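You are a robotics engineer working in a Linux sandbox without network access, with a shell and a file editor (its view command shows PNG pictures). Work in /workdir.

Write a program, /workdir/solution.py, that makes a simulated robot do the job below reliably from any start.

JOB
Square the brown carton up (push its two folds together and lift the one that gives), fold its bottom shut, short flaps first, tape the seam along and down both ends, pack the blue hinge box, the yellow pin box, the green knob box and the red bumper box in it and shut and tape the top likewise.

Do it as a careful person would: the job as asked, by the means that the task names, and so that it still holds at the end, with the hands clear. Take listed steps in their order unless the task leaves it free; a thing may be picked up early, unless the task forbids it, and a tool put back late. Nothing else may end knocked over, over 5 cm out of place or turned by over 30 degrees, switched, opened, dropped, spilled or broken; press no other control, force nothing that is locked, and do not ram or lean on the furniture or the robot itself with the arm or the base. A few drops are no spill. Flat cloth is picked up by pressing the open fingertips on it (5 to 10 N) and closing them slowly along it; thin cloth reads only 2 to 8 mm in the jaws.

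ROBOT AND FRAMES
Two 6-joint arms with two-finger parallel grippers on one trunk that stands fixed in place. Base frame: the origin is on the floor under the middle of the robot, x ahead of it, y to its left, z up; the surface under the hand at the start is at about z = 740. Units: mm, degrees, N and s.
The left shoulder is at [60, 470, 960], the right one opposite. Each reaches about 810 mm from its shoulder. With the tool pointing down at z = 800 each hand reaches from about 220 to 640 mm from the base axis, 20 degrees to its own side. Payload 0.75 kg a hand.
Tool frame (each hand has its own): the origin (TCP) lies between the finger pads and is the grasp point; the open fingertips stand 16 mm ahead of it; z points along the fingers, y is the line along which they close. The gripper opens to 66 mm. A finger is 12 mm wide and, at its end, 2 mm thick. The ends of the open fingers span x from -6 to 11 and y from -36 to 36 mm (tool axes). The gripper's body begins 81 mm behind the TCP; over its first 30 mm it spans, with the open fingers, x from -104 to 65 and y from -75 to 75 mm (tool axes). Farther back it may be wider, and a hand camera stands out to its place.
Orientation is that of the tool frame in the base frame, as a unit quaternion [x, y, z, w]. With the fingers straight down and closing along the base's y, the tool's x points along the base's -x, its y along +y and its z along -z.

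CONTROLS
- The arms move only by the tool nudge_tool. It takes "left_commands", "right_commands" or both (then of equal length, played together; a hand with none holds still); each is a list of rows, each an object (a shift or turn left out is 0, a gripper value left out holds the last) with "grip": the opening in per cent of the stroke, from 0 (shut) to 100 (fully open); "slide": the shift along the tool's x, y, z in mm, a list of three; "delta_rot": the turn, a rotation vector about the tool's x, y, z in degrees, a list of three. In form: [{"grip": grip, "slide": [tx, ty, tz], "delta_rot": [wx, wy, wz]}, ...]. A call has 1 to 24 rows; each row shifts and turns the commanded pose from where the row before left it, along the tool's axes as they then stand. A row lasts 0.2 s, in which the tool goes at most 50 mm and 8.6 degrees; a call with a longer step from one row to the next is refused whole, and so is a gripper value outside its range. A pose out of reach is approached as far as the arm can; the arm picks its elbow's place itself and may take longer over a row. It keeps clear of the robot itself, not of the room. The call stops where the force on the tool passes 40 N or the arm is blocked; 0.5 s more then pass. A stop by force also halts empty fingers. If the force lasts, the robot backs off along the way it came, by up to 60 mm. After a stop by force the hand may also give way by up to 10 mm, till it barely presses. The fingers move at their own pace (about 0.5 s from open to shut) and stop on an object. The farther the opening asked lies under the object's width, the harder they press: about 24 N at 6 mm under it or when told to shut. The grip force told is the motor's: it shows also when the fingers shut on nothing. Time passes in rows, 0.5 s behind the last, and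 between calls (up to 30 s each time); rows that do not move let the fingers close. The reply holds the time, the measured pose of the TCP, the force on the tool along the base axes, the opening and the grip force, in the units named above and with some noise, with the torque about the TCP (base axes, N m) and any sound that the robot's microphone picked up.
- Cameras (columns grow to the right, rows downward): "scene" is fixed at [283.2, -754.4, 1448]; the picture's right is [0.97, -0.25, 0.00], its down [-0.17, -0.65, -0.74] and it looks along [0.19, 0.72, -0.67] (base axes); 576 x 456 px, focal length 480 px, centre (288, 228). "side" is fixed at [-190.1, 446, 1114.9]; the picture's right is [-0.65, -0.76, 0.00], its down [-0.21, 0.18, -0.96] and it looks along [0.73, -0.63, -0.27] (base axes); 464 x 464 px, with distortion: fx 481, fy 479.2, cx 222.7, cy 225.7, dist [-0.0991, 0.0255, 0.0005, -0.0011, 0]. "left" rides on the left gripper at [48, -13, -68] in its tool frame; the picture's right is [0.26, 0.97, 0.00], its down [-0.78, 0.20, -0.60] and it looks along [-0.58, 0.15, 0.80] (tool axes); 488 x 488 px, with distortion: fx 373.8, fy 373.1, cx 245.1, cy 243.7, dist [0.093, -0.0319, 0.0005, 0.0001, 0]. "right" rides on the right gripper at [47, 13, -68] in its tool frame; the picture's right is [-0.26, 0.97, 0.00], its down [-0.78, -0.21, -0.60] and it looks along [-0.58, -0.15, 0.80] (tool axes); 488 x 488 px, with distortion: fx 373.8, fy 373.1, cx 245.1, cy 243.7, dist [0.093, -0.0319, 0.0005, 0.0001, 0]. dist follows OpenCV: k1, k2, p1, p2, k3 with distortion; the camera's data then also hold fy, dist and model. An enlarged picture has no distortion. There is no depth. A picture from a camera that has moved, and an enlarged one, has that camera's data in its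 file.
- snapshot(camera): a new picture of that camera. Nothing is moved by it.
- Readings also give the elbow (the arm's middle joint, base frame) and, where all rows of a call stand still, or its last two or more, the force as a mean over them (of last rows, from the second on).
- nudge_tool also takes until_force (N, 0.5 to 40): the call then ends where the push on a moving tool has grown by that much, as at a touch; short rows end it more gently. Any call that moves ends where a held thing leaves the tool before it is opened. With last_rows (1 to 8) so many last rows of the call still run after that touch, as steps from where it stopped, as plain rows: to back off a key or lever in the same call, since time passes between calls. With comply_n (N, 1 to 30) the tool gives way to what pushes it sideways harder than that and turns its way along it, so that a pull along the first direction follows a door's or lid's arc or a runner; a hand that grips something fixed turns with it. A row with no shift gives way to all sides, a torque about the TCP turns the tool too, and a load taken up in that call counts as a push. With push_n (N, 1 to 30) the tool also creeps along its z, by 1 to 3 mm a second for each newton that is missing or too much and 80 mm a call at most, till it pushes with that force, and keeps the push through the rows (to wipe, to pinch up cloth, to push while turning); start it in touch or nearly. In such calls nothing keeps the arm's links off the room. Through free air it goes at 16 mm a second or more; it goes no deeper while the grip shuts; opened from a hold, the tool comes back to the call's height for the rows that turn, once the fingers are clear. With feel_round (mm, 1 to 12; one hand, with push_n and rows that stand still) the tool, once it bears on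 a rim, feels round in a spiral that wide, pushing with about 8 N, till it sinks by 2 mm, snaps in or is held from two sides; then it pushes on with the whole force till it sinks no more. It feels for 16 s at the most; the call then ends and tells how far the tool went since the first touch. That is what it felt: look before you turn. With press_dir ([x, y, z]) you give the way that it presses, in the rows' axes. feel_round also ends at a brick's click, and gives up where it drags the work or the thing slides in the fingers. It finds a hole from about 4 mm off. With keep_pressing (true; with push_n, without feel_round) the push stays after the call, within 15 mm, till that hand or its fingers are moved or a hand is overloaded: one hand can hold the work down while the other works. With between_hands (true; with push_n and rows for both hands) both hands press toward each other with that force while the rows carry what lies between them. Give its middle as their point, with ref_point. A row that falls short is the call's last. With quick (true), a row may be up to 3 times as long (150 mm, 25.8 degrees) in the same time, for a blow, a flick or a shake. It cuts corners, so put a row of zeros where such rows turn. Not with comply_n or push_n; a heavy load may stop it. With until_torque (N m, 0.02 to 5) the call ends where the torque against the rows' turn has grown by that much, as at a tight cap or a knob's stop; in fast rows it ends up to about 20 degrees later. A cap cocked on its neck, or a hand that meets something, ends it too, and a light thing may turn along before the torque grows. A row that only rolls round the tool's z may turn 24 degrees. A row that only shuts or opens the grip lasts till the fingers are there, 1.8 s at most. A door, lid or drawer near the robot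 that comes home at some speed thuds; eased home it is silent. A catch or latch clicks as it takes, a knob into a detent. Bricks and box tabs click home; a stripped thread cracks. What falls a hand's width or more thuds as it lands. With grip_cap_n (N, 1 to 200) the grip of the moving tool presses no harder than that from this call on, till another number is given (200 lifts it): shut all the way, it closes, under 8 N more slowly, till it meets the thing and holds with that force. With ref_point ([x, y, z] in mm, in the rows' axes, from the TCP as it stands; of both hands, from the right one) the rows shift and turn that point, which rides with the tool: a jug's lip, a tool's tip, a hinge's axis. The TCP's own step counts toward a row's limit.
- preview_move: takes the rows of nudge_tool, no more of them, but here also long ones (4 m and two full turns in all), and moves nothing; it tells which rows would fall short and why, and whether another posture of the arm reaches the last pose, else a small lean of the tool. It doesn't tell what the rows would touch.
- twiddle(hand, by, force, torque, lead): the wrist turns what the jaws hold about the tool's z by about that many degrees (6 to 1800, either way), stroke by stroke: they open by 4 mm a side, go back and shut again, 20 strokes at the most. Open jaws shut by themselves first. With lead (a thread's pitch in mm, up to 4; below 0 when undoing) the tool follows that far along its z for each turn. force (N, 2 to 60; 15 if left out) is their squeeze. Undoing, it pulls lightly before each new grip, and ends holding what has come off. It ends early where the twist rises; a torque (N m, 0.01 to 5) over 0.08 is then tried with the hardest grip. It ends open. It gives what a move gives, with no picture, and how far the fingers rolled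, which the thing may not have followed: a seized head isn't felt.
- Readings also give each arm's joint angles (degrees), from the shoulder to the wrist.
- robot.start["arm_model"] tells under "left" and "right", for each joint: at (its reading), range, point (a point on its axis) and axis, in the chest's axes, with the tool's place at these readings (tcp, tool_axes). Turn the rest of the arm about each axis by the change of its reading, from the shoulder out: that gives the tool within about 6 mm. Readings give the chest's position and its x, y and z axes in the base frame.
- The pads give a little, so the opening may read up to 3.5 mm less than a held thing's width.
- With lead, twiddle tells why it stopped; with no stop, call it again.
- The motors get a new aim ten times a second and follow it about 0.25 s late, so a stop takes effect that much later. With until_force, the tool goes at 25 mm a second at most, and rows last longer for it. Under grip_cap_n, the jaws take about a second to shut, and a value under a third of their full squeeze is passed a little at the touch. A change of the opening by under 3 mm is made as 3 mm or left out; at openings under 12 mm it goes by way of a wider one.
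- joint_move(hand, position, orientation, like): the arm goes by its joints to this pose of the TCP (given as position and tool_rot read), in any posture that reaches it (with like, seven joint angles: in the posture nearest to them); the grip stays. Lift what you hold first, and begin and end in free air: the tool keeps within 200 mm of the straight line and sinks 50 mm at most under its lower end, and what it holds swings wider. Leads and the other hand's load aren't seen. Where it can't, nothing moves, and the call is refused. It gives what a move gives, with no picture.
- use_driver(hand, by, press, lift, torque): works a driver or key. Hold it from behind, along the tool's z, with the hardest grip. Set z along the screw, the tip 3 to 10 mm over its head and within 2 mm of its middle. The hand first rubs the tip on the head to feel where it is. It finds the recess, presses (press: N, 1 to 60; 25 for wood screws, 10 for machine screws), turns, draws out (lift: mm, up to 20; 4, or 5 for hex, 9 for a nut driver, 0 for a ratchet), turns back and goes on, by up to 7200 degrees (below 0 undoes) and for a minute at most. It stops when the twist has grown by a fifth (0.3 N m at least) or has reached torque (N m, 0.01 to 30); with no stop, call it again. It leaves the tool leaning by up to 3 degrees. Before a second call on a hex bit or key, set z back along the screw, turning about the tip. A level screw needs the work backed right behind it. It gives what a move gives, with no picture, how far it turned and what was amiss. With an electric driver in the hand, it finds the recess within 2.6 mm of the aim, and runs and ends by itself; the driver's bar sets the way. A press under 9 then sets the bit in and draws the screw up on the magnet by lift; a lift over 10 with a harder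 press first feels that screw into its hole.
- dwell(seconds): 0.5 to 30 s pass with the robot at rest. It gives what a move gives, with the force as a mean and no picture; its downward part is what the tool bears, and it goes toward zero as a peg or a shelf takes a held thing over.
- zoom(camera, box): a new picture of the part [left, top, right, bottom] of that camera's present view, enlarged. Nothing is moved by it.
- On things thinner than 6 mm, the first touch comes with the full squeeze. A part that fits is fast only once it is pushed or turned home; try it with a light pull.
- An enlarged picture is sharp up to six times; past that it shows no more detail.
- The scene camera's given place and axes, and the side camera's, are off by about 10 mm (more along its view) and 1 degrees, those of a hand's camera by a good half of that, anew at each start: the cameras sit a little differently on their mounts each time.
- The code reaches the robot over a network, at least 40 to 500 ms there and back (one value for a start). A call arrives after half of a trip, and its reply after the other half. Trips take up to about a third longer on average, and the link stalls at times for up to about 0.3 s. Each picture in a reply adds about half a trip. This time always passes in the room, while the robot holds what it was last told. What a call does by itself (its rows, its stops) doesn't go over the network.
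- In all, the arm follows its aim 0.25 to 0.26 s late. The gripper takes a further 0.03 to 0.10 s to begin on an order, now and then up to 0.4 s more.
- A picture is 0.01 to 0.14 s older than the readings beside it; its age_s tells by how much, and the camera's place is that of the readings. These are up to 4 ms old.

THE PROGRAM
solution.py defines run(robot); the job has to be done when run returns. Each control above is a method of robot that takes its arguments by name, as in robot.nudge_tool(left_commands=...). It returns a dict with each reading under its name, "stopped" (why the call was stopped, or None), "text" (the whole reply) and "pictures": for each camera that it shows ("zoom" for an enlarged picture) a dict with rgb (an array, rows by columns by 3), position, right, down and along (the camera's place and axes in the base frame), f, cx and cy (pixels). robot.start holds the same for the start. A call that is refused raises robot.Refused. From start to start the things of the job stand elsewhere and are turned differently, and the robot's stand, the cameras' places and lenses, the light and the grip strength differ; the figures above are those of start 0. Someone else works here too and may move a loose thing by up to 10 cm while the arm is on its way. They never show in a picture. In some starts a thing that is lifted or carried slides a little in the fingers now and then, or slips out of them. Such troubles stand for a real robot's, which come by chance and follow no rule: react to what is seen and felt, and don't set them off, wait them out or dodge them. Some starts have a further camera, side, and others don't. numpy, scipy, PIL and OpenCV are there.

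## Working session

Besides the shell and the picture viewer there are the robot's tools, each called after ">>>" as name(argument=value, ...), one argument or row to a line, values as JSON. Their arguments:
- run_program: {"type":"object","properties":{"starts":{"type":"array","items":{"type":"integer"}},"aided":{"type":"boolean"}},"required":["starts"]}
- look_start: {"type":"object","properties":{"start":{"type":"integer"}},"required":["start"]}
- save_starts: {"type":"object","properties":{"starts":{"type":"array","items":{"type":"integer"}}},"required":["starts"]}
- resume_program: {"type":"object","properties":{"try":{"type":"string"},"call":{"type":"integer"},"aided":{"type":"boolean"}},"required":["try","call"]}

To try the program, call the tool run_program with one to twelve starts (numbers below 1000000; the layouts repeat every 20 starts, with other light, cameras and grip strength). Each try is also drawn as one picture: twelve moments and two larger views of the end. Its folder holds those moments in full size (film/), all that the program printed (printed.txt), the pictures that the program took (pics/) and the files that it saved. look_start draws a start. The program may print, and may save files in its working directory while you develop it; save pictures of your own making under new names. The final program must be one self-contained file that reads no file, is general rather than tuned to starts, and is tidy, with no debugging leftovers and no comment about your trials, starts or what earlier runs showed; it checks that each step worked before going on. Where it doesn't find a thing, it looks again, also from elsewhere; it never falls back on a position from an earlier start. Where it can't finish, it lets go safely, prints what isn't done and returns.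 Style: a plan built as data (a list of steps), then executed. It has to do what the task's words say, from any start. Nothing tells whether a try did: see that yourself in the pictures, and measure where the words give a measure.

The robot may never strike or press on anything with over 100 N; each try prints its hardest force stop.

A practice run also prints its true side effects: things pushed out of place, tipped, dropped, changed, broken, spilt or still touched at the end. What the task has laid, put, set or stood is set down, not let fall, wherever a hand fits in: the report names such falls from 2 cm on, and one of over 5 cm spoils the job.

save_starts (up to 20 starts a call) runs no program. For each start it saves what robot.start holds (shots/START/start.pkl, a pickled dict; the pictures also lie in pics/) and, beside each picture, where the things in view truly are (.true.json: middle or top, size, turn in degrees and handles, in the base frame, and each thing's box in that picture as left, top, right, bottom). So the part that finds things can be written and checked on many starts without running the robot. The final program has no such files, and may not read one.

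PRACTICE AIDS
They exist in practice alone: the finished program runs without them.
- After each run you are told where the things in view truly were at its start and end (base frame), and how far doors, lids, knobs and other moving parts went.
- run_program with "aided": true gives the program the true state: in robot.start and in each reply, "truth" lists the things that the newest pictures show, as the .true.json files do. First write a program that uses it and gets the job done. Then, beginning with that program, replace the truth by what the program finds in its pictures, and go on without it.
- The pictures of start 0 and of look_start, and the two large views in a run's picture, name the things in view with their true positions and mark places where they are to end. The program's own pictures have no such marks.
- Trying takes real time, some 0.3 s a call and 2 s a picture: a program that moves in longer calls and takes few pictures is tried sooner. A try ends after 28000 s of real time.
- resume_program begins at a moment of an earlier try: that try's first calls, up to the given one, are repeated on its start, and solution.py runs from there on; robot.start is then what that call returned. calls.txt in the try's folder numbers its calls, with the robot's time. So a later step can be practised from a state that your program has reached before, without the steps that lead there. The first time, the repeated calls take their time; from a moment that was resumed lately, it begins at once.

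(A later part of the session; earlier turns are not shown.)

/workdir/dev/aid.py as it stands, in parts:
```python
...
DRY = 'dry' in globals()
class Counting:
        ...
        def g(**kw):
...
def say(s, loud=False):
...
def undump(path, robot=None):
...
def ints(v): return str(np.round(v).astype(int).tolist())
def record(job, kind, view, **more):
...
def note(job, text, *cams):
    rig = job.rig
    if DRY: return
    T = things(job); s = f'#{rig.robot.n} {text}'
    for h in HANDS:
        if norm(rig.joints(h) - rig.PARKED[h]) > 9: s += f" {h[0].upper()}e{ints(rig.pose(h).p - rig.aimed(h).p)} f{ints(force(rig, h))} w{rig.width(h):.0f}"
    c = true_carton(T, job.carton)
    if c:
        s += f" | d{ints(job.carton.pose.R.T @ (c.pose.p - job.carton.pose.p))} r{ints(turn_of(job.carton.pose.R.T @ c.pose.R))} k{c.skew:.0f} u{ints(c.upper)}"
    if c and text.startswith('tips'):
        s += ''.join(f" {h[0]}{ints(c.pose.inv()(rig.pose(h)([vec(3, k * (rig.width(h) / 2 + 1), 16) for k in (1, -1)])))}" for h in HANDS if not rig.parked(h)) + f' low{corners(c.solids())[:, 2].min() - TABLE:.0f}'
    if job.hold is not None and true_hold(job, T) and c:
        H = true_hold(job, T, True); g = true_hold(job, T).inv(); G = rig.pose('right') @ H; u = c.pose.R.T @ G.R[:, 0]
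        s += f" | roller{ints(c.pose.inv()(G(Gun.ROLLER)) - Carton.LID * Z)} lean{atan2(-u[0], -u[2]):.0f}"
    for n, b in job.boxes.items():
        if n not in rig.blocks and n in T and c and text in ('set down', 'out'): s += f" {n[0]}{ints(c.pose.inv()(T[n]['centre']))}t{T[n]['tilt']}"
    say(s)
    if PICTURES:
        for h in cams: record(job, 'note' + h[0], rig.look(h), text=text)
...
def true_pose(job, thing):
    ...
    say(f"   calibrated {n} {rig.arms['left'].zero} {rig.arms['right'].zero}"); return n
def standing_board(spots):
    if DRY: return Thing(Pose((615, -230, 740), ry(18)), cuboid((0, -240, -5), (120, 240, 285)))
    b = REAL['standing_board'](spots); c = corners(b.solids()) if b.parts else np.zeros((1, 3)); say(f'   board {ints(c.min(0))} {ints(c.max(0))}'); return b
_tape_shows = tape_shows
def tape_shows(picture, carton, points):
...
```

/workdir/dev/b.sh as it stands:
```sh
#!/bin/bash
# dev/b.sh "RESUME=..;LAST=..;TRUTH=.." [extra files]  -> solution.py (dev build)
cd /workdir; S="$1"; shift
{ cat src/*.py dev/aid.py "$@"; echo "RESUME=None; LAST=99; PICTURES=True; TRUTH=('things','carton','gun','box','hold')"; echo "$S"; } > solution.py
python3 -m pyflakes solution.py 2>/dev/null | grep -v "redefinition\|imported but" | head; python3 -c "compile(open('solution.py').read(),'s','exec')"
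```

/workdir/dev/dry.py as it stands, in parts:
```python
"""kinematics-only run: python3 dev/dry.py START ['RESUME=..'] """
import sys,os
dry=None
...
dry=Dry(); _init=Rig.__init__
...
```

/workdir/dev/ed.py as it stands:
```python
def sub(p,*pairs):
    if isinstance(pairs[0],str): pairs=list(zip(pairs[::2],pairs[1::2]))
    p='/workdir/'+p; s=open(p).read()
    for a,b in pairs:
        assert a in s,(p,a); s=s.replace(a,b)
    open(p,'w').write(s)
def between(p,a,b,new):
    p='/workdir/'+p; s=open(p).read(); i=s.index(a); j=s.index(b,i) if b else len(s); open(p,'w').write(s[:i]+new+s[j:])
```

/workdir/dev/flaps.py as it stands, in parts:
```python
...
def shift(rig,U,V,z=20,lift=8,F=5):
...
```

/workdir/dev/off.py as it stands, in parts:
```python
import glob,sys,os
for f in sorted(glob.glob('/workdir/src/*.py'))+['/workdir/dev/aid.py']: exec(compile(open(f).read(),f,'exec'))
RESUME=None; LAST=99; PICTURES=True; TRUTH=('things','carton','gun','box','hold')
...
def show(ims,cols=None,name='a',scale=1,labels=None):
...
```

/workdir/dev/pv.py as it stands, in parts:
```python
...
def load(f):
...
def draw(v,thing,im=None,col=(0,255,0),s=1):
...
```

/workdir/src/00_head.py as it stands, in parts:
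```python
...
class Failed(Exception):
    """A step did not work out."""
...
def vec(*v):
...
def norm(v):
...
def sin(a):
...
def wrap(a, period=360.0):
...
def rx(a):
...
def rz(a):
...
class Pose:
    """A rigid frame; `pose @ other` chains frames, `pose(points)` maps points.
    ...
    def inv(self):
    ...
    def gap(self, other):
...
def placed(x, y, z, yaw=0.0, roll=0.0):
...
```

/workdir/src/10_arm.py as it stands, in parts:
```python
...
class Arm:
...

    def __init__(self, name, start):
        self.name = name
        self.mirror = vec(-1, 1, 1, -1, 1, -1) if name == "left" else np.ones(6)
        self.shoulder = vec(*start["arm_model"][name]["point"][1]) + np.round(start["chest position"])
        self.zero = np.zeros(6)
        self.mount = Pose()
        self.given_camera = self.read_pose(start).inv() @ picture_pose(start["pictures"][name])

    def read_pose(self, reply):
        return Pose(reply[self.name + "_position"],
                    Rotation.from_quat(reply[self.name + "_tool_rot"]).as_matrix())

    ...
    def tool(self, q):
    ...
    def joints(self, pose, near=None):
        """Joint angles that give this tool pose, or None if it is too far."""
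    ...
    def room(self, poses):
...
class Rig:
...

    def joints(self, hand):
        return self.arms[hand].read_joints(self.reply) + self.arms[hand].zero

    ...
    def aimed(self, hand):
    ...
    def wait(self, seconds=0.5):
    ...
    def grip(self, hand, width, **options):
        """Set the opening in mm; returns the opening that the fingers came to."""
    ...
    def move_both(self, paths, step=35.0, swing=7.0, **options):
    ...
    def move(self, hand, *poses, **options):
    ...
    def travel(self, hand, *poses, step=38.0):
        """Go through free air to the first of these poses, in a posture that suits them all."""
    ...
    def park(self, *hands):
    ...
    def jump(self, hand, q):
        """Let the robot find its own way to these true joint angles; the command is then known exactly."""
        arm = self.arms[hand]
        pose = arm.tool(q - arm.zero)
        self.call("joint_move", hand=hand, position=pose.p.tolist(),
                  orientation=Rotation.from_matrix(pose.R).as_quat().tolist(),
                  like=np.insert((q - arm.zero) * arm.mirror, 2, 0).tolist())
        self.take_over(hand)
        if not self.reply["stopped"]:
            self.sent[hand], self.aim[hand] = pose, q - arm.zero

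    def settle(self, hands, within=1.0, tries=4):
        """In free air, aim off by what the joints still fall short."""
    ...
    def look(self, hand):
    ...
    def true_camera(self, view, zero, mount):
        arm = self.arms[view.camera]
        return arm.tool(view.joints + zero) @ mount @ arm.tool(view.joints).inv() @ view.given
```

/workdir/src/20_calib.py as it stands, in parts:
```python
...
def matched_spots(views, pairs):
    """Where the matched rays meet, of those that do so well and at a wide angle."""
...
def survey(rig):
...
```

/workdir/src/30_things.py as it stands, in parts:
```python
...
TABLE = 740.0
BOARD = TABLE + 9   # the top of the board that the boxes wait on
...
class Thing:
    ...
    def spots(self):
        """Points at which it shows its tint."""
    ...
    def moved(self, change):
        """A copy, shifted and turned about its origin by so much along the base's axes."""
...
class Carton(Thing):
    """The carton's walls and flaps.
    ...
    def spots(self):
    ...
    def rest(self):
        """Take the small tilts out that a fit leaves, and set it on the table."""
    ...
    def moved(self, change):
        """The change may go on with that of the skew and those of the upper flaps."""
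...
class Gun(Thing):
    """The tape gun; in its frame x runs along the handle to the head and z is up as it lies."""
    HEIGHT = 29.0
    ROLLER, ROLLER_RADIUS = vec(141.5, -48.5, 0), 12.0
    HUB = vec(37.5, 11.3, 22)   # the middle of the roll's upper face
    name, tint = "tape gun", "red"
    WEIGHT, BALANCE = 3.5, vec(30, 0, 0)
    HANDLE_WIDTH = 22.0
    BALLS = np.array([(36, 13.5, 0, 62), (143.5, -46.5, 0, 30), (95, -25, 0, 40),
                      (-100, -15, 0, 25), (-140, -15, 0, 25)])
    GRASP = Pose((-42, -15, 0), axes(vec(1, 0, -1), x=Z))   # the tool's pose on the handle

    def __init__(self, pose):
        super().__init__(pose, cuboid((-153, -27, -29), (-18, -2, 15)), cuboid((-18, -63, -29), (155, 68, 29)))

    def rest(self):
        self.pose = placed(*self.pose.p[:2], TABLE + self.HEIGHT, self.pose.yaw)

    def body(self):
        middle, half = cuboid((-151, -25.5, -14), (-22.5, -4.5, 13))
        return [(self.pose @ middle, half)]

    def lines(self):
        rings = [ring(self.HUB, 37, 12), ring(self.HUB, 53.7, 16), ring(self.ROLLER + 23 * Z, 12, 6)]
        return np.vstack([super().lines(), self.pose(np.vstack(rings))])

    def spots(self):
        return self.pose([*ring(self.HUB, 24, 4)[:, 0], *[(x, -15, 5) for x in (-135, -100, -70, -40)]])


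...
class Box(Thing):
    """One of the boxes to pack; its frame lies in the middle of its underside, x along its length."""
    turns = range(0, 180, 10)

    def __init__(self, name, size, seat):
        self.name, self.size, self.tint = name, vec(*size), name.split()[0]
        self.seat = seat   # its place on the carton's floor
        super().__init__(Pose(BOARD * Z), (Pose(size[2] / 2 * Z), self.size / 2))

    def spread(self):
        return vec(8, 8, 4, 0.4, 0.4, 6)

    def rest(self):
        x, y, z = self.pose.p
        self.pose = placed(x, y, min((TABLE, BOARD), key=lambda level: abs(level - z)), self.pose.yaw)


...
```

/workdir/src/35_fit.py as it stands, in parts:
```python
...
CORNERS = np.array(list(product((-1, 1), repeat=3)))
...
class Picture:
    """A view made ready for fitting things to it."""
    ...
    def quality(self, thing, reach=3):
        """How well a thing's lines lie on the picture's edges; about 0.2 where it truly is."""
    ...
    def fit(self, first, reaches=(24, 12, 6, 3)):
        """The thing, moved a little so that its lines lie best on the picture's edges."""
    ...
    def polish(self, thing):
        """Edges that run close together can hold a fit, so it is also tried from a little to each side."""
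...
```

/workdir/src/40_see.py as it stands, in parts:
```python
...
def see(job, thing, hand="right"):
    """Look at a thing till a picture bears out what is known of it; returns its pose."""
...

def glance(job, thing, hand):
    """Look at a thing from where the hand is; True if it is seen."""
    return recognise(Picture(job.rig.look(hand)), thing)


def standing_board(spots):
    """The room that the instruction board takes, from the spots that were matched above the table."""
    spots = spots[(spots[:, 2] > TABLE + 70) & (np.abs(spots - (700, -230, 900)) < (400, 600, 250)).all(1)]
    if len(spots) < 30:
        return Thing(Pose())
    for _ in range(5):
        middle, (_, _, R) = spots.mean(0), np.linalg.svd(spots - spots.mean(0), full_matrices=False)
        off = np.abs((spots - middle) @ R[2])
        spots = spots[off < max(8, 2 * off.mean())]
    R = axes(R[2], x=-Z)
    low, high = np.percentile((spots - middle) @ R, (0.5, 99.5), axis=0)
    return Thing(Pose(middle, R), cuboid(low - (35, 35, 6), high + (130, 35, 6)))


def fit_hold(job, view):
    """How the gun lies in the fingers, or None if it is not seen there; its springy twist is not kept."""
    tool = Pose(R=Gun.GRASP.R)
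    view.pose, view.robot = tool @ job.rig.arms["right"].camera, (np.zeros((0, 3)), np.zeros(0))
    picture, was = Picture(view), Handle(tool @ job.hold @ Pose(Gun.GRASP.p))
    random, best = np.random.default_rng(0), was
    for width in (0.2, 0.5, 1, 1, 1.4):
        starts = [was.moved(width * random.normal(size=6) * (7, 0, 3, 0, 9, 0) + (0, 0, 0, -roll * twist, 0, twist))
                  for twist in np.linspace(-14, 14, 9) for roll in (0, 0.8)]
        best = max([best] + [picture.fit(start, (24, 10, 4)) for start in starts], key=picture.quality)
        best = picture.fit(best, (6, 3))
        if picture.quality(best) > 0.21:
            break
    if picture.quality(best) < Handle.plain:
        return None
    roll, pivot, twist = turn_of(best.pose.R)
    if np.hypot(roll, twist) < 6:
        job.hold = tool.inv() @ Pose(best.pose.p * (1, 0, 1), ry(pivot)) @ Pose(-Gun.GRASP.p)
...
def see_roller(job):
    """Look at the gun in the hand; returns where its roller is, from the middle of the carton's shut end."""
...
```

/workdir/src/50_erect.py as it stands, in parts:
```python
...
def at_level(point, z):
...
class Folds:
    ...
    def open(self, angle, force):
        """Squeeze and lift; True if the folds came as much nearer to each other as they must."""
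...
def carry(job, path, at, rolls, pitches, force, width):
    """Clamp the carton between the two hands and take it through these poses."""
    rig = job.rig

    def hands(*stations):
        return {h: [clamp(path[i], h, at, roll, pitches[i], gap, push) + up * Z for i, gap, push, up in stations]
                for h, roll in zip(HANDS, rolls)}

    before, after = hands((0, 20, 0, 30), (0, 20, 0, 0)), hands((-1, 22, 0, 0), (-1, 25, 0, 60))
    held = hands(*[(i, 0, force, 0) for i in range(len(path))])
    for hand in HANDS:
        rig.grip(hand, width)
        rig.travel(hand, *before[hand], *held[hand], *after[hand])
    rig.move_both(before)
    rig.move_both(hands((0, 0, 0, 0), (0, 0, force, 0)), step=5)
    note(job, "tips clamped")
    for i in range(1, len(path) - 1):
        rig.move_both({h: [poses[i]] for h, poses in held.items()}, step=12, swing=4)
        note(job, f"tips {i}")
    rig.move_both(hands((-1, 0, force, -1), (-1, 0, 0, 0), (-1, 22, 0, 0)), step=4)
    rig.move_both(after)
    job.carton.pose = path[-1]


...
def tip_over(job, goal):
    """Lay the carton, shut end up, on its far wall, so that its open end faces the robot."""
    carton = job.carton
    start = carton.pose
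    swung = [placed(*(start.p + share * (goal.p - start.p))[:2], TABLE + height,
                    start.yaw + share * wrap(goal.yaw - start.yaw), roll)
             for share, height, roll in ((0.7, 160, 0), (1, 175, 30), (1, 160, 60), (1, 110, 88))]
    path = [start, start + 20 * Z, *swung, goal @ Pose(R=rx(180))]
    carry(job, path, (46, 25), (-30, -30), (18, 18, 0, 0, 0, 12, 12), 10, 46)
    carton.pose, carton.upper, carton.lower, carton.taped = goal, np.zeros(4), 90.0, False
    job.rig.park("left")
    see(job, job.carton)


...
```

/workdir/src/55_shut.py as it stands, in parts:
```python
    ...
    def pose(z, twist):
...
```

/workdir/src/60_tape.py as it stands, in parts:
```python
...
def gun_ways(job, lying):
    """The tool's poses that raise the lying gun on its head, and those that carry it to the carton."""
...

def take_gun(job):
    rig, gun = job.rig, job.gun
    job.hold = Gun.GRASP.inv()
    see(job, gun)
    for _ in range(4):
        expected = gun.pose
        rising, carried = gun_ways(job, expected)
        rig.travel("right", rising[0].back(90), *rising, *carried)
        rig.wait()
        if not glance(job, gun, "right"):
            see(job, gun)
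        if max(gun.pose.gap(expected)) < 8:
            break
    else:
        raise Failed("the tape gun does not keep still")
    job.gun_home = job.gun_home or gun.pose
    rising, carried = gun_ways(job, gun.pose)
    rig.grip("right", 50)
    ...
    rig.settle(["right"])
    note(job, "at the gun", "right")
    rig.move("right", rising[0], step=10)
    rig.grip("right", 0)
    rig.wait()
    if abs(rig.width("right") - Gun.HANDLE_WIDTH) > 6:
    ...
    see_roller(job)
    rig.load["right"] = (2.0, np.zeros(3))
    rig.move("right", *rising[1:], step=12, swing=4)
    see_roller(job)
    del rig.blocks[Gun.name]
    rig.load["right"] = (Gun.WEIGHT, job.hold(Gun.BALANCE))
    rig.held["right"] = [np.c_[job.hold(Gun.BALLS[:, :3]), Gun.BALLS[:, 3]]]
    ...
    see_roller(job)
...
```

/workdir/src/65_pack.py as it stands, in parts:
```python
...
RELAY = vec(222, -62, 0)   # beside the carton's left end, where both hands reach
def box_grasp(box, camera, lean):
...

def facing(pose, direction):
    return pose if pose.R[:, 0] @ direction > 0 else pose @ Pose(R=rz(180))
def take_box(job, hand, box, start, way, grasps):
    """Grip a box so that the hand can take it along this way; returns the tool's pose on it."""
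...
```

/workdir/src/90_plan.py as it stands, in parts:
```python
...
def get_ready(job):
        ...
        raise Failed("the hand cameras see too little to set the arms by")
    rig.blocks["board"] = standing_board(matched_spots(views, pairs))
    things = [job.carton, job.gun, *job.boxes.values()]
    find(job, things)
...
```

>>> resume_program(
  try="084_start5",
  call=304,
  aided=true,
)

```text
start 5: the program ran to its end; ended at 628 s after 21 calls; force stops 0; side effects: none; picture: runs/085_start5/film.png
truly, at the start (base frame, mm): brown carton middle [431.0, -179.0, 742.0], turned -107.0 degrees; blue hinge box middle [412.0, 192.0, 769.0], turned -97.0 degrees; brown carton inside top [388.0, -166.0, 828.0], turned -107.0 degrees; yellow pin box middle [397.0, 78.0, 764.0], turned -97.0 degrees; green knob box middle [502.0, 181.0, 769.0], turned -97.0 degrees; red bumper box middle [487.0, 66.0, 761.0], turned -97.0 degrees; brown carton left bottom flap middle [356.0, -119.0, 749.0], turned to 0.0 degrees (shut 90.0, open 0.0); brown carton front bottom flap middle [341.0, -151.0, 742.0], turned to 0.0 degrees (shut 90.0, open 0.0); spares board middle [450.0, 132.0, 744.0], turned -97.0 degrees; brown carton left wall middle [441.0, -146.0, 749.0], turned to 2.0 degrees (shut 90.0, open 0.0); brown carton back bottom flap middle [291.0, -314.0, 752.0], turned to 0.0 degrees (shut 90.0, open 0.0); brown carton back wall middle [381.0, -342.0, 752.0], turned to 178.0 degrees (shut 90.0, open 0.0); brown carton left top flap middle [527.0, -173.0, 749.0], turned to 0.0 degrees (shut 90.0, open 0.0); brown carton right bottom flap middle [284.0, -348.0, 745.0], turned to -0.0 degrees (shut 90.0, open 0.0); brown carton front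 top flap middle [521.0, -207.0, 742.0], turned to 0.0 degrees (shut 90.0, open 0.0); brown carton right wall middle [370.0, -375.0, 745.0], turned to 2.0 degrees (shut 90.0, open 0.0)
truly, at the end (base frame, mm): brown carton middle [438.0, -228.0, 915.0], turned -77.0 degrees; blue hinge box middle [412.0, 192.0, 769.0], turned -97.0 degrees; yellow pin box middle [397.0, 78.0, 764.0], turned -97.0 degrees; green knob box middle [502.0, 181.0, 769.0], turned -97.0 degrees; red bumper box middle [487.0, 66.0, 761.0], turned -97.0 degrees; brown carton front top flap middle [346.0, -249.0, 914.0], turned to 1.4 degrees (shut 90.0, open 0.0); brown carton right wall middle [465.0, -350.0, 829.0], turned to 88.0 degrees (shut 90.0, open 0.0); brown carton right top flap middle [378.0, -370.0, 829.0], turned to -0.0 degrees (shut 90.0, open 0.0); brown carton front bottom flap middle [487.0, -217.0, 872.0], turned to 90.2 degrees (shut 90.0, open 0.0); brown carton back bottom flap middle [488.0, -223.0, 785.0], turned to 90.2 degrees (shut 90.0, open 0.0); brown carton left wall middle [412.0, -112.0, 828.0], turned to 88.0 degrees (shut 90.0, open 0.0); brown carton left top flap middle [324.0, -132.0, 828.0], turned to 0.0 degrees (shut 90.0, open 0.0); red tape gun middle [476.0, -559.0, 769.0], turned 1.0 degrees; brown carton back wall middle [439.0, -234.0, 742.0], turned to 92.0 degrees (shut 90.0, open 0.0); brown carton back top flap middle [348.0, -255.0, 743.0], turned to 1.3 degrees (shut 90.0, open 0.0); spares board middle [450.0, 132.0, 744.0], turned -97.0 degrees
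truly, parts that move: brown carton left bottom flap turns from 90 (shut) to 0 (open) degrees: 0 at the start, 0 to 90 on the way, 90 at the end; brown carton front bottom flap turns from 90 (shut) to 0 (open) degrees: 0 at the start, 0 to 90.2 on the way, 90.2 at the end; brown carton left wall turns from 90 (shut) to 0 (open) degrees: 2 at the start, 2 to 88 on the way, 88 at the end; brown carton back bottom flap turns from 90 (shut) to 0 (open) degrees: 0 at the start, 0 to 90.3 on the way, 90.2 at the end; brown carton back wall turns from 90 (shut) to 0 (open) degrees: 178 at the start, 92 to 178 on the way, 92 at the end; brown carton left top flap turns from 90 (shut) to 0 (open) degrees: 0 at the start, 0 to 0 on the way, 0 at the end; brown carton right bottom flap turns from 90 (shut) to 0 (open) degrees: -0 at the start, -0 to -0 on the way, -0 at the end; brown carton front top flap turns from 90 (shut) to 0 (open) degrees: 0 at the start, 0 to 2.2 on the way, 1.4 at the end
ran to the end 325 [439, -231, 828] yaw103 k-2 u[0, 1, 0, 1]
```

```bash
cd /workdir; cat $(ls -d runs/*/|tail -1)notes.txt
```

```text
== 15 lay the carton on its side
#312 tips clamped Le[-4,0,2] f[2,-2,0] w46 Re[3,0,5] f[-2,0,-2] w46 | d[-1,-3,0] r[0,0,1] k2 u[90,90,90,90] l[[128,26,35],[129,68,11]] r[[-125,66,13],[-126,25,38]] low0
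#313 tips 1 Le[-4,0,-6] f[2,-4,-1] w46 Re[1,0,5] f[-1,0,-2] w46 | d[-2,1,12] r[5,3,0] k2 u[90,90,90,90] l[[128,28,39],[129,67,11]] r[[-124,64,11],[-126,25,39]] low0
#314 tips 2 Le[-4,0,0] f[3,-6,0] w46 Re[1,-2,6] f[-2,1,-2] w46 | d[-44,-4,17] r[11,-1,-17] k2 u[90,90,90,90] l[[126,30,41],[127,66,9]] r[[-125,62,11],[-126,27,43]] low0
#315 tips 3 Le[-1,2,-3] f[2,-3,1] w46 Re[0,-4,4] f[-1,2,-2] w46 | d[-61,-4,35] r[42,-7,-25] k2 u[90,90,90,90] l[[127,29,42],[126,64,10]] r[[-127,58,10],[-127,24,43]] low7
#316 tips 4 Le[-2,1,1] f[1,-1,-1] w46 Re[2,-5,6] f[-3,2,-1] w46 | d[-65,-18,29] r[54,-13,-24] k2 u[90,90,90,90] l[[126,21,30],[125,64,9]] r[[-127,65,23],[-127,22,44]] low13
#317 tips 5 Le[1,2,2] f[-2,2,0] w46 Re[2,-3,7] f[-3,1,-1] w46 | d[-64,-20,-23] r[76,-20,-24] k2 u[90,90,90,90] l[[128,18,26],[126,63,9]] r[[-127,65,28],[-126,20,45]] low-2
#324 saw carton True q0.16 at[436,-235,828] 102 moved[-4,-5] -3 err[-3,-4,0] -0.3 k-1/-2 u[0,0,0,0]/[0,1,0,1]
-- 16.ck call 325 54s [439,-231,828] yaw103 k-2 u[0,1,0,1]
```

```bash
cd /workdir; python3 - <<'EOF'
exec(open('/workdir/dev/ed.py').read())
sub('src/50_erect.py','''((0.7, 160, 0), (1, 175, 30), (1, 160, 60), (1, 110, 88))]
    path = [start, start + 20 * Z,''','''((0.7, 195, 5), (1, 200, 32), (1, 190, 62), (1, 135, 90))]
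    path = [start, start + 50 * Z,''','''    for i in range(1, len(path) - 1):
        rig.move_both({h: [poses[i]] for h, poses in held.items()}, step=12, swing=4)
        note(job, f"tips {i}")
''','''    for i in range(1, len(path) - 1):
        rig.move_both({h: [poses[i]] for h, poses in held.items()}, step=12, swing=4)
        if i in (2, 5): note(job, f"tips {i}")
''')
between('src/40_see.py','def glance(','def standing_board','''def glance(job, thing, hand):
    """Look at a thing from close by, where the hand is; True if it is still about where it was."""
    picture = Picture(job.rig.look(hand))
    found = picture.polish(picture.fit(thing))
    if picture.quality(found) < thing.plain or max(found.pose.gap(thing.pose)) > 14:
        return False
    thing.pose = placed(*found.pose.p, found.pose.yaw)
    return True


def take(job, hand, thing, choose, opening, squeeze):
    """Grip a thing from above, with a last look on the way down, since it may have been moved meanwhile.

    `choose()` gives the tool's pose on the thing and the poses that are to follow; the former is returned.
    """
    rig = job.rig
    for _ in range(5):
        see(job, thing, hand)
        grasp, onward = choose()
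        rig.grip(hand, opening, grip_cap_n=200)
        rig.travel(hand, thing.pose @ grasp + 90 * Z, thing.pose @ grasp, *onward)
        rig.move(hand, thing.pose @ grasp + 45 * Z, step=20)
        rig.settle([hand], 1.2)
        rig.wait()
        if glance(job, thing, hand):
            rig.move(hand, thing.pose @ grasp + 30 * Z, thing.pose @ grasp, step=10)
            note(job, "at the thing")
            if abs(rig.grip(hand, 0, grip_cap_n=squeeze) - thing.breadth) < 5:
                del rig.blocks[thing.name]
                return grasp
            rig.grip(hand, opening, grip_cap_n=200)
        rig.move(hand, rig.aimed(hand) + 70 * Z, step=20)
    raise Failed(f"the {hand} hand does not get hold of the {thing.name}")


''')
sub('src/30_things.py','    HANDLE_WIDTH = 22.0\n','','name, tint = "tape gun", "red"','name, tint, breadth = "tape gun", "red", 22.0',
'''    turns = range(0, 180, 10)
''','''    turns, plain = range(0, 180, 10), 0.12
''','''        self.seat = seat ''','''        self.breadth = size[1]
        self.seat = seat ''','''        x, y, z = self.pose.p
        self.pose = placed(x, y, min((TABLE, BOARD), key=lambda level: abs(level - z)), self.pose.yaw)''',
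'''        self.pose = placed(*self.pose.p[:2], np.clip(self.pose.p[2], TABLE, BOARD), self.pose.yaw)''')
between('src/60_tape.py','def take_gun(','    rig.load["right"] = (2.0','''def take_gun(job):
    rig, gun = job.rig, job.gun
    job.hold = Gun.GRASP.inv()
    take(job, "right", gun, lambda: (Gun.GRASP, sum(gun_ways(job, gun.pose), [])), 50, 200)
    gun.rest()
    job.gun_home = job.gun_home or gun.pose
    rising, carried = gun_ways(job, gun.pose)
    rig.wait()
    see_roller(job)
''')
sub('src/60_tape.py','    del rig.blocks[Gun.name]\n','')
between('src/65_pack.py','def facing(',None,'''def take_box(job, hand, box, heading, lift, way, grasps):
    """Grip a box so that the hand can lift it and take it along this way; returns the tool's poses for that."""
    def choose():
        if box.pose.R[:, 0] @ heading < 0:
            box.pose = box.pose @ Pose(R=rz(180))
        ways = [(grasp, [pose @ grasp for pose in (box.pose, box.pose + lift * Z, *way)]) for grasp in grasps]
        return max(ways, key=lambda way: min(20, job.rig.arms[hand].room(way[1])))

    grasp = take(job, hand, box, choose, min(66, box.breadth + 18), 14)
    return [pose @ grasp for pose in (box.pose + lift * Z, *way)]


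def fetch_box(job, name):
    """The left hand brings a box to where the right one can take it."""
    rig, box = job.rig, job.boxes[name]
    spot = Pose(at_level(job.carton.pose(RELAY), TABLE), job.carton.pose.R)
    poses = take_box(job, "left", box, Y, 65, [spot + 75 * Z, spot + 20 * Z, spot],
                     [box_grasp(box, 1, lean) for lean in (15, 25, 35)])
    rig.move("left", *poses[:-1], step=25)
    rig.move("left", poses[-1], step=6)
    note(job, "set down")
    rig.grip("left", box.breadth + 16, grip_cap_n=200)
    rig.move("left", poses[-1] + 80 * Z)
    box.pose, rig.blocks[name] = spot, box
    rig.park("left")


def pack_box(job, name):
    rig, box, carton = job.rig, job.boxes[name], job.carton.pose
    (x, y), tilt = box.seat, 14 * np.sign(box.seat[1])   # tilted, so that the hand clears the long flaps

    def inside(y, up, tilt=0.0):
        return carton @ Pose((x, y, Carton.FLOOR - 1.2 + up + box.breadth / 2 * abs(sin(tilt))), rx(tilt))

    way = [inside(0, 208), inside(0, 123), inside(0, 65), inside(y, 47, tilt), inside(y, 0, tilt)]
    poses = take_box(job, "right", box, carton.R[:, 0], 215, way, [box_grasp(box, -1, -11 * np.sign(x))])
    rig.move("right", *poses[:3])
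    rig.settle(["right"], 1.5)
    rig.move("right", *poses[3:], step=10, swing=4)
    note(job, "set down")
    rig.grip("right", box.breadth + 8, grip_cap_n=200)
    rig.move("right", *poses[:0:-1], step=15, swing=5)
    box.pose = carton @ Pose((x, y, Carton.FLOOR))
    note(job, "out")
''')
sub('dev/aid.py','''_tape_shows = tape_shows''','''_glance = glance
def glance(job, thing, hand):
    if DRY: return True
    rig = job.rig; look = rig.look; before = thing.pose; seen = []
    rig.look = lambda h: seen.append(look(h)) or seen[0]
    was = copy(thing); ok = _glance(job, thing, hand); del rig.look; P = true_pose(job, thing)
    record(job, 'glance', seen[0], thing=was)
    say(f'#{rig.robot.n} glance {thing.name.split()[0]} {ok} q{Picture(seen[0]).quality(thing):.2f} moved{ints(thing.pose.p - before.p)} {wrap(thing.pose.yaw - before.yaw):.0f}' + (f' err{ints(thing.pose.p - P.p)} {wrap(thing.pose.yaw - P.yaw, 180):.1f}' if P else ''))
    return ok
_tape_shows = tape_shows''','''        if norm(rig.joints(h) - rig.PARKED[h]) > 9: s +=''','''        if norm(rig.joints(h) - rig.PARKED[h]) > 9 and norm(rig.pose(h).p - job.carton.pose.p) < 450: s +=''')
sub('dev/dry.py','else 47','else 46')
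EOF
cat > tmp/t3.py <<'EOF'
exec(open('/workdir/dev/pv.py').read())
ims=[]
for f,n in (('084*/see_349','blue hinge box'),('084*/see_367','blue hinge box'),('084*/see_389','yellow pin box'),('079*/see_222','gun')):
    r,v,job,T=load(glob.glob(f'/workdir/runs/{f}*')[0]); th=job.gun if n=='gun' else job.boxes[n]; P=Picture(v)
    for d in ((0,0,0,0,0,0),(4,-4,9,0,0,3),(-5,3,-9,0,0,-3)):
        t=time.time(); g=P.polish(P.fit(th.moved(vec(*d)))); print(n,'%.2f'%P.quality(g),g.pose.p-th.pose.p,g.pose.p[2].round(),'%.1f'%wrap(g.pose.yaw-th.pose.yaw),'%.1fs'%(time.time()-t))
    ims.append(draw(v,g))
show(ims,scale=.8)
EOF
python3 tmp/t3.py;  python3 dev/dry.py 5 | sed -n '10p;16,27p'
```

```text
blue hinge box 0.35 [-0.6 -0.2 -4.6] 744.0 0.1 0.1s
blue hinge box 0.27 [-4.6 -4.8  4.9] 754.0 0.5 0.1s
blue hinge box 0.35 [-0.5 -0.2 -4.6] 744.0 0.1 0.1s
blue hinge box 0.30 [-0.4  0.2 -2.9] 737.0 -0.2 0.1s
blue hinge box 0.30 [-0.3 -0.1 -2.7] 737.0 -0.2 0.1s
blue hinge box 0.30 [-0.5  0.1 -2.9] 737.0 -0.3 0.1s
yellow pin box 0.03 [6.6 8.3 1.1] 741.0 -0.9 0.1s
yellow pin box 0.00 [ 9.3 -7.9 11.1] 751.0 1.0 0.1s
yellow pin box 0.03 [ 3.4  1.2 -6. ] 734.0 -1.4 0.1s
gun 0.25 [ 0.4 -0.1 -1.8] 767.0 0.1 0.2s
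gun 0.14 [ 8.7 -4.2  9.9] 779.0 -1.0 0.2s
gun 0.16 [-16.   -0.3  -2.5] 767.0 -0.5 0.2s
9 take the tape gun                r: n97 m19 s23 c6 tape ; 1s
15 lay the carton on its side      l: n118 m16 s2 c15 stand; r: n118 m5 s99 c14 board; 2s
16 stand it on its bottom          r: n69 m13 s48 c43 ; 1s
17 bring the carton into place     0s
18 fetch the blue hinge box        l: n67 m31 s37 c2 blue ; 0s
19 pack the blue hinge box         r: n73 m20 s32 c2 blue ; 0s
20 fetch the yellow pin box        l: n71 m29 s36 c3 yello; 0s
21 pack the yellow pin box         r: n72 m15 s55 c3 yello; 0s
22 fetch the green knob box        l: n75 m26 s37 c3 green; 0s
23 pack the green knob box         r: n71 m23 s57 c3 green; 0s
24 fetch the red bumper box        l: n91 m18 s10 c3 red b; 0s
25 pack the red bumper box         r: n75 m15 s29 c4 red b; 0s
26 look at the packed carton       r: n5 m27 s82 c99 ; 0s
```

```bash
cd /workdir; python3 - <<'EOF'
exec(open('/workdir/dev/ed.py').read())
sub('src/40_see.py','''    found = picture.polish(picture.fit(thing))
''','''    starts = [thing.moved(np.r_[shift, 0, 0, 0]) for shift in [0 * X, *CORNERS * (4, 4, 6)]]
    found = picture.polish(max((picture.fit(start) for start in starts), key=picture.quality))
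''')
sub('src/65_pack.py','RELAY), TABLE)','RELAY), TABLE - 2)','Carton.FLOOR - 1.2','Carton.FLOOR - 3')
EOF
cat > tmp/t4.py <<'EOF'
exec(open('/workdir/dev/pv.py').read())
r=undump(glob.glob('/workdir/runs/073*/survey.pk')[0]); views,pairs=r['views'],r['pairs']
for hs in (('left','left'),('right','right'),('left','right')):
    S=matched_spots(views,[p for p in pairs if sorted((views[p[0]].camera,views[p[2]].camera))==list(hs)])
    S=S[(S[:,0]>260)&(S[:,0]<1060)&(abs(S[:,1]+220)<580)]
    print(hs,len(S),np.histogram(S[:,2],np.arange(726,800,2))[0])
print(np.arange(726,800,2))
EOF
python3 tmp/t4.py; grep -h "raised\|touch" runs/07[3-9]*/notes.txt | cut -c1-120
```

```text
#104 opening: nearer 15.9 of 18.6 raised {'left': np.float64(-3.686621641634588),'right': np.float64(-3.753646090510074)Traceback (most recent call last):
  File "/workdir/tmp/t4.py", line 2, in <module>
    r=undump(glob.glob('/workdir/runs/073*/survey.pk')[0]); views,pairs=r['views'],r['pairs']
                                                                                   ~^^^^^^^^^
KeyError: 'pairs'
```

```bash
cd /workdir; sed -i "s/views,pairs=r\['views'\],r\['pairs'\]/views=r['views']; pairs=match_views(views)/" tmp/t4.py; python3 tmp/t4.py; ls cal
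```

```text
('left', 'left') 411 [ 1  0  2  7 70 37 10  2  6  5  1  2  1  2  5  5  6  2  6  0  4  6 11  4  5  5  5  7  4 38 17  2  2  1  2  2]
('right', 'right') 1111 [ 2  0  3  8 30 30  8 10  5  6  8 12  8  2  2  0  1  2  2  5  1  6  8 13  8  6  2 13 16  5 12  4 24  9 11  9]
('left', 'right') 795 [ 0  2  6 11 67 43  9  7  1  7  6  9  4  0  4  9  3  4  3  5  1  7 20 14  5  4  0  9 18 16  6  0  4  8  2  4]
[726 728 730 732 734 736 738 740 742 744 746 748 750 752 754 756 758 760 762 764 766 768 770 772 774 776 778 780 782 784 786 788 790 792 794 796 798]
17.pk
```

```bash
cd /workdir; python3 - <<'EOF'
exec(open('/workdir/dev/ed.py').read())
sub('src/10_arm.py','''        self.zero = np.zeros(6)
        self.mount''','''        self.zero = np.zeros(6)
        self.mount''','''    def __init__(self, name, start):''','''    offset = np.zeros(3)   # of the arm's true place from the one that its readings go by

    def __init__(self, name, start):''','''        return Pose(reply[self.name + "_position"],''','''        return Pose(reply[self.name + "_position"] + self.offset,''',
'position=pose.p.tolist(),','position=(pose.p - arm.offset).tolist(),',
'''@ arm.tool(view.joints).inv() @ view.given''','''@ arm.tool(view.joints).inv() @ (view.given + arm.offset)''',
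'''    def joints(self, hand):''','''    def shift(self, by):
        """The arms have turned out to stand this far from where they were taken to."""
        for hand, arm in self.arms.items():
            arm.shoulder, arm.offset, self.sent[hand] = arm.shoulder + by, arm.offset + by, self.sent[hand] + by

    def joints(self, hand):''')
sub('src/40_see.py','def standing_board(','''def table_height(spots):
    """The level at which most of the spots on the table lie."""
    levels = spots[(np.abs(spots - (600, -230, TABLE)) < (330, 550, 12)).all(1), 2]
    if len(levels) < 20:
        return TABLE
    near = np.abs(levels - levels[:, None]) < 1.5
    return levels[near[near.sum(1).argmax()]].mean()


def standing_board(''')
sub('src/90_plan.py','''    rig.blocks["board"] = standing_board(matched_spots(views, pairs))
''','''    spots = matched_spots(views, pairs)
    lift = (TABLE - table_height(spots)) * Z
    rig.shift(lift)
    note(job, f"lift {lift[2]:.1f}")
    rig.blocks["board"] = standing_board(spots + lift)
''')
sub('src/65_pack.py','RELAY), TABLE - 2)','RELAY), TABLE - 1)','Carton.FLOOR - 3','Carton.FLOOR - 1.5')
EOF
cat >> tmp/t4.py <<'EOF'
S=matched_spots(views,pairs); h=table_height(S); print(h); S=S[(abs(S-(600,-230,h))<(330,550,4)).all(1)]; print(len(S),S.mean(0),S.std(0),1000*np.linalg.lstsq(np.c_[S[:,:2]-S[:,:2].mean(0),S[:,0]*0+1],S[:,2]-h,rcond=None)[0])
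EOF
python3 tmp/t4.py | tail -2; dev/b.sh "RESUME='084_start5/15';LAST=99;PATCH='job.rig.shift(4.2*Z);[setattr(b,\"breadth\",b.size[1]) for b in job.boxes.values()]'"
```

```text
735.8035481607072
328 [555.2 -36.9 735.8] [ 78.1 149.8   1.4] [ -4.5   1.4 -25.9]
```

>>> resume_program(
  try="084_start5",
  call=304,
  aided=true,
)

```text
start 5: the program ran to its end; ended at 1280 s after 387 calls; force stops 0; side effects: none; picture: runs/086_start5/film.png
truly, at the start (base frame, mm): brown carton middle [431.0, -179.0, 742.0], turned -107.0 degrees; blue hinge box middle [412.0, 192.0, 769.0], turned -97.0 degrees; brown carton inside top [388.0, -166.0, 828.0], turned -107.0 degrees; yellow pin box middle [397.0, 78.0, 764.0], turned -97.0 degrees; green knob box middle [502.0, 181.0, 769.0], turned -97.0 degrees; red bumper box middle [487.0, 66.0, 761.0], turned -97.0 degrees; brown carton left bottom flap middle [356.0, -119.0, 749.0], turned to 0.0 degrees (shut 90.0, open 0.0); brown carton front bottom flap middle [341.0, -151.0, 742.0], turned to 0.0 degrees (shut 90.0, open 0.0); spares board middle [450.0, 132.0, 744.0], turned -97.0 degrees; brown carton left wall middle [441.0, -146.0, 749.0], turned to 2.0 degrees (shut 90.0, open 0.0); brown carton back bottom flap middle [291.0, -314.0, 752.0], turned to 0.0 degrees (shut 90.0, open 0.0); brown carton back wall middle [381.0, -342.0, 752.0], turned to 178.0 degrees (shut 90.0, open 0.0); brown carton left top flap middle [527.0, -173.0, 749.0], turned to 0.0 degrees (shut 90.0, open 0.0); brown carton right bottom flap middle [284.0, -348.0, 745.0], turned to -0.0 degrees (shut 90.0, open 0.0); brown carton front top flap middle [521.0, -207.0, 742.0], turned to 0.0 degrees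 (shut 90.0, open 0.0); brown carton right wall middle [370.0, -375.0, 745.0], turned to 2.0 degrees (shut 90.0, open 0.0)
truly, at the end (base frame, mm): brown carton middle [462.0, -142.0, 792.0], turned -50.0 degrees; brown carton right top flap middle [447.0, -261.0, 839.0], turned to 90.0 degrees (shut 90.0, open 0.0); brown carton right wall middle [476.0, -293.0, 792.0], turned to 88.0 degrees (shut 90.0, open 0.0); red tape gun middle [478.0, -557.0, 769.0], turned 1.0 degrees; brown carton back top flap middle [366.0, -230.0, 843.0], turned to 90.2 degrees (shut 90.0, open 0.0); brown carton front top flap middle [429.0, -169.0, 843.0], turned to 90.3 degrees (shut 90.0, open 0.0); brown carton right bottom flap middle [447.0, -261.0, 745.0], turned to 89.7 degrees (shut 90.0, open 0.0); brown carton back wall middle [333.0, -258.0, 792.0], turned to 92.0 degrees (shut 90.0, open 0.0); carton leaflet middle [728.0, -196.0, 873.0], turned -86.0 degrees; brown carton left top flap middle [348.0, -138.0, 839.0], turned to 90.0 degrees (shut 90.0, open 0.0); brown carton back bottom flap middle [366.0, -230.0, 742.0], turned to 90.0 degrees (shut 90.0, open 0.0); brown carton front bottom flap middle [429.0, -169.0, 742.0], turned to 90.0 degrees (shut 90.0, open 0.0); spares board middle [450.0, 132.0, 744.0], turned -97.0 degrees
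truly, parts that move: brown carton left bottom flap turns from 90 (shut) to 0 (open) degrees: 0 at the start, 0 to 90 on the way, 89.7 at the end; brown carton front bottom flap turns from 90 (shut) to 0 (open) degrees: 0 at the start, 0 to 90.2 on the way, 90 at the end; brown carton left wall turns from 90 (shut) to 0 (open) degrees: 2 at the start, 2 to 88 on the way, 88 at the end; brown carton back bottom flap turns from 90 (shut) to 0 (open) degrees: 0 at the start, 0 to 90.3 on the way, 90 at the end; brown carton back wall turns from 90 (shut) to 0 (open) degrees: 178 at the start, 92 to 178 on the way, 92 at the end; brown carton left top flap turns from 90 (shut) to 0 (open) degrees: 0 at the start, -0.1 to 125.2 on the way, 90 at the end; brown carton right bottom flap turns from 90 (shut) to 0 (open) degrees: -0 at the start, -0 to 90 on the way, 89.7 at the end; brown carton front top flap turns from 90 (shut) to 0 (open) degrees: 0 at the start, -1.9 to 90.4 on the way, 90.3 at the end
ran to the end 691 [398, -200, 792] yaw130 k-2 u[90, 90, 90, 90]
```

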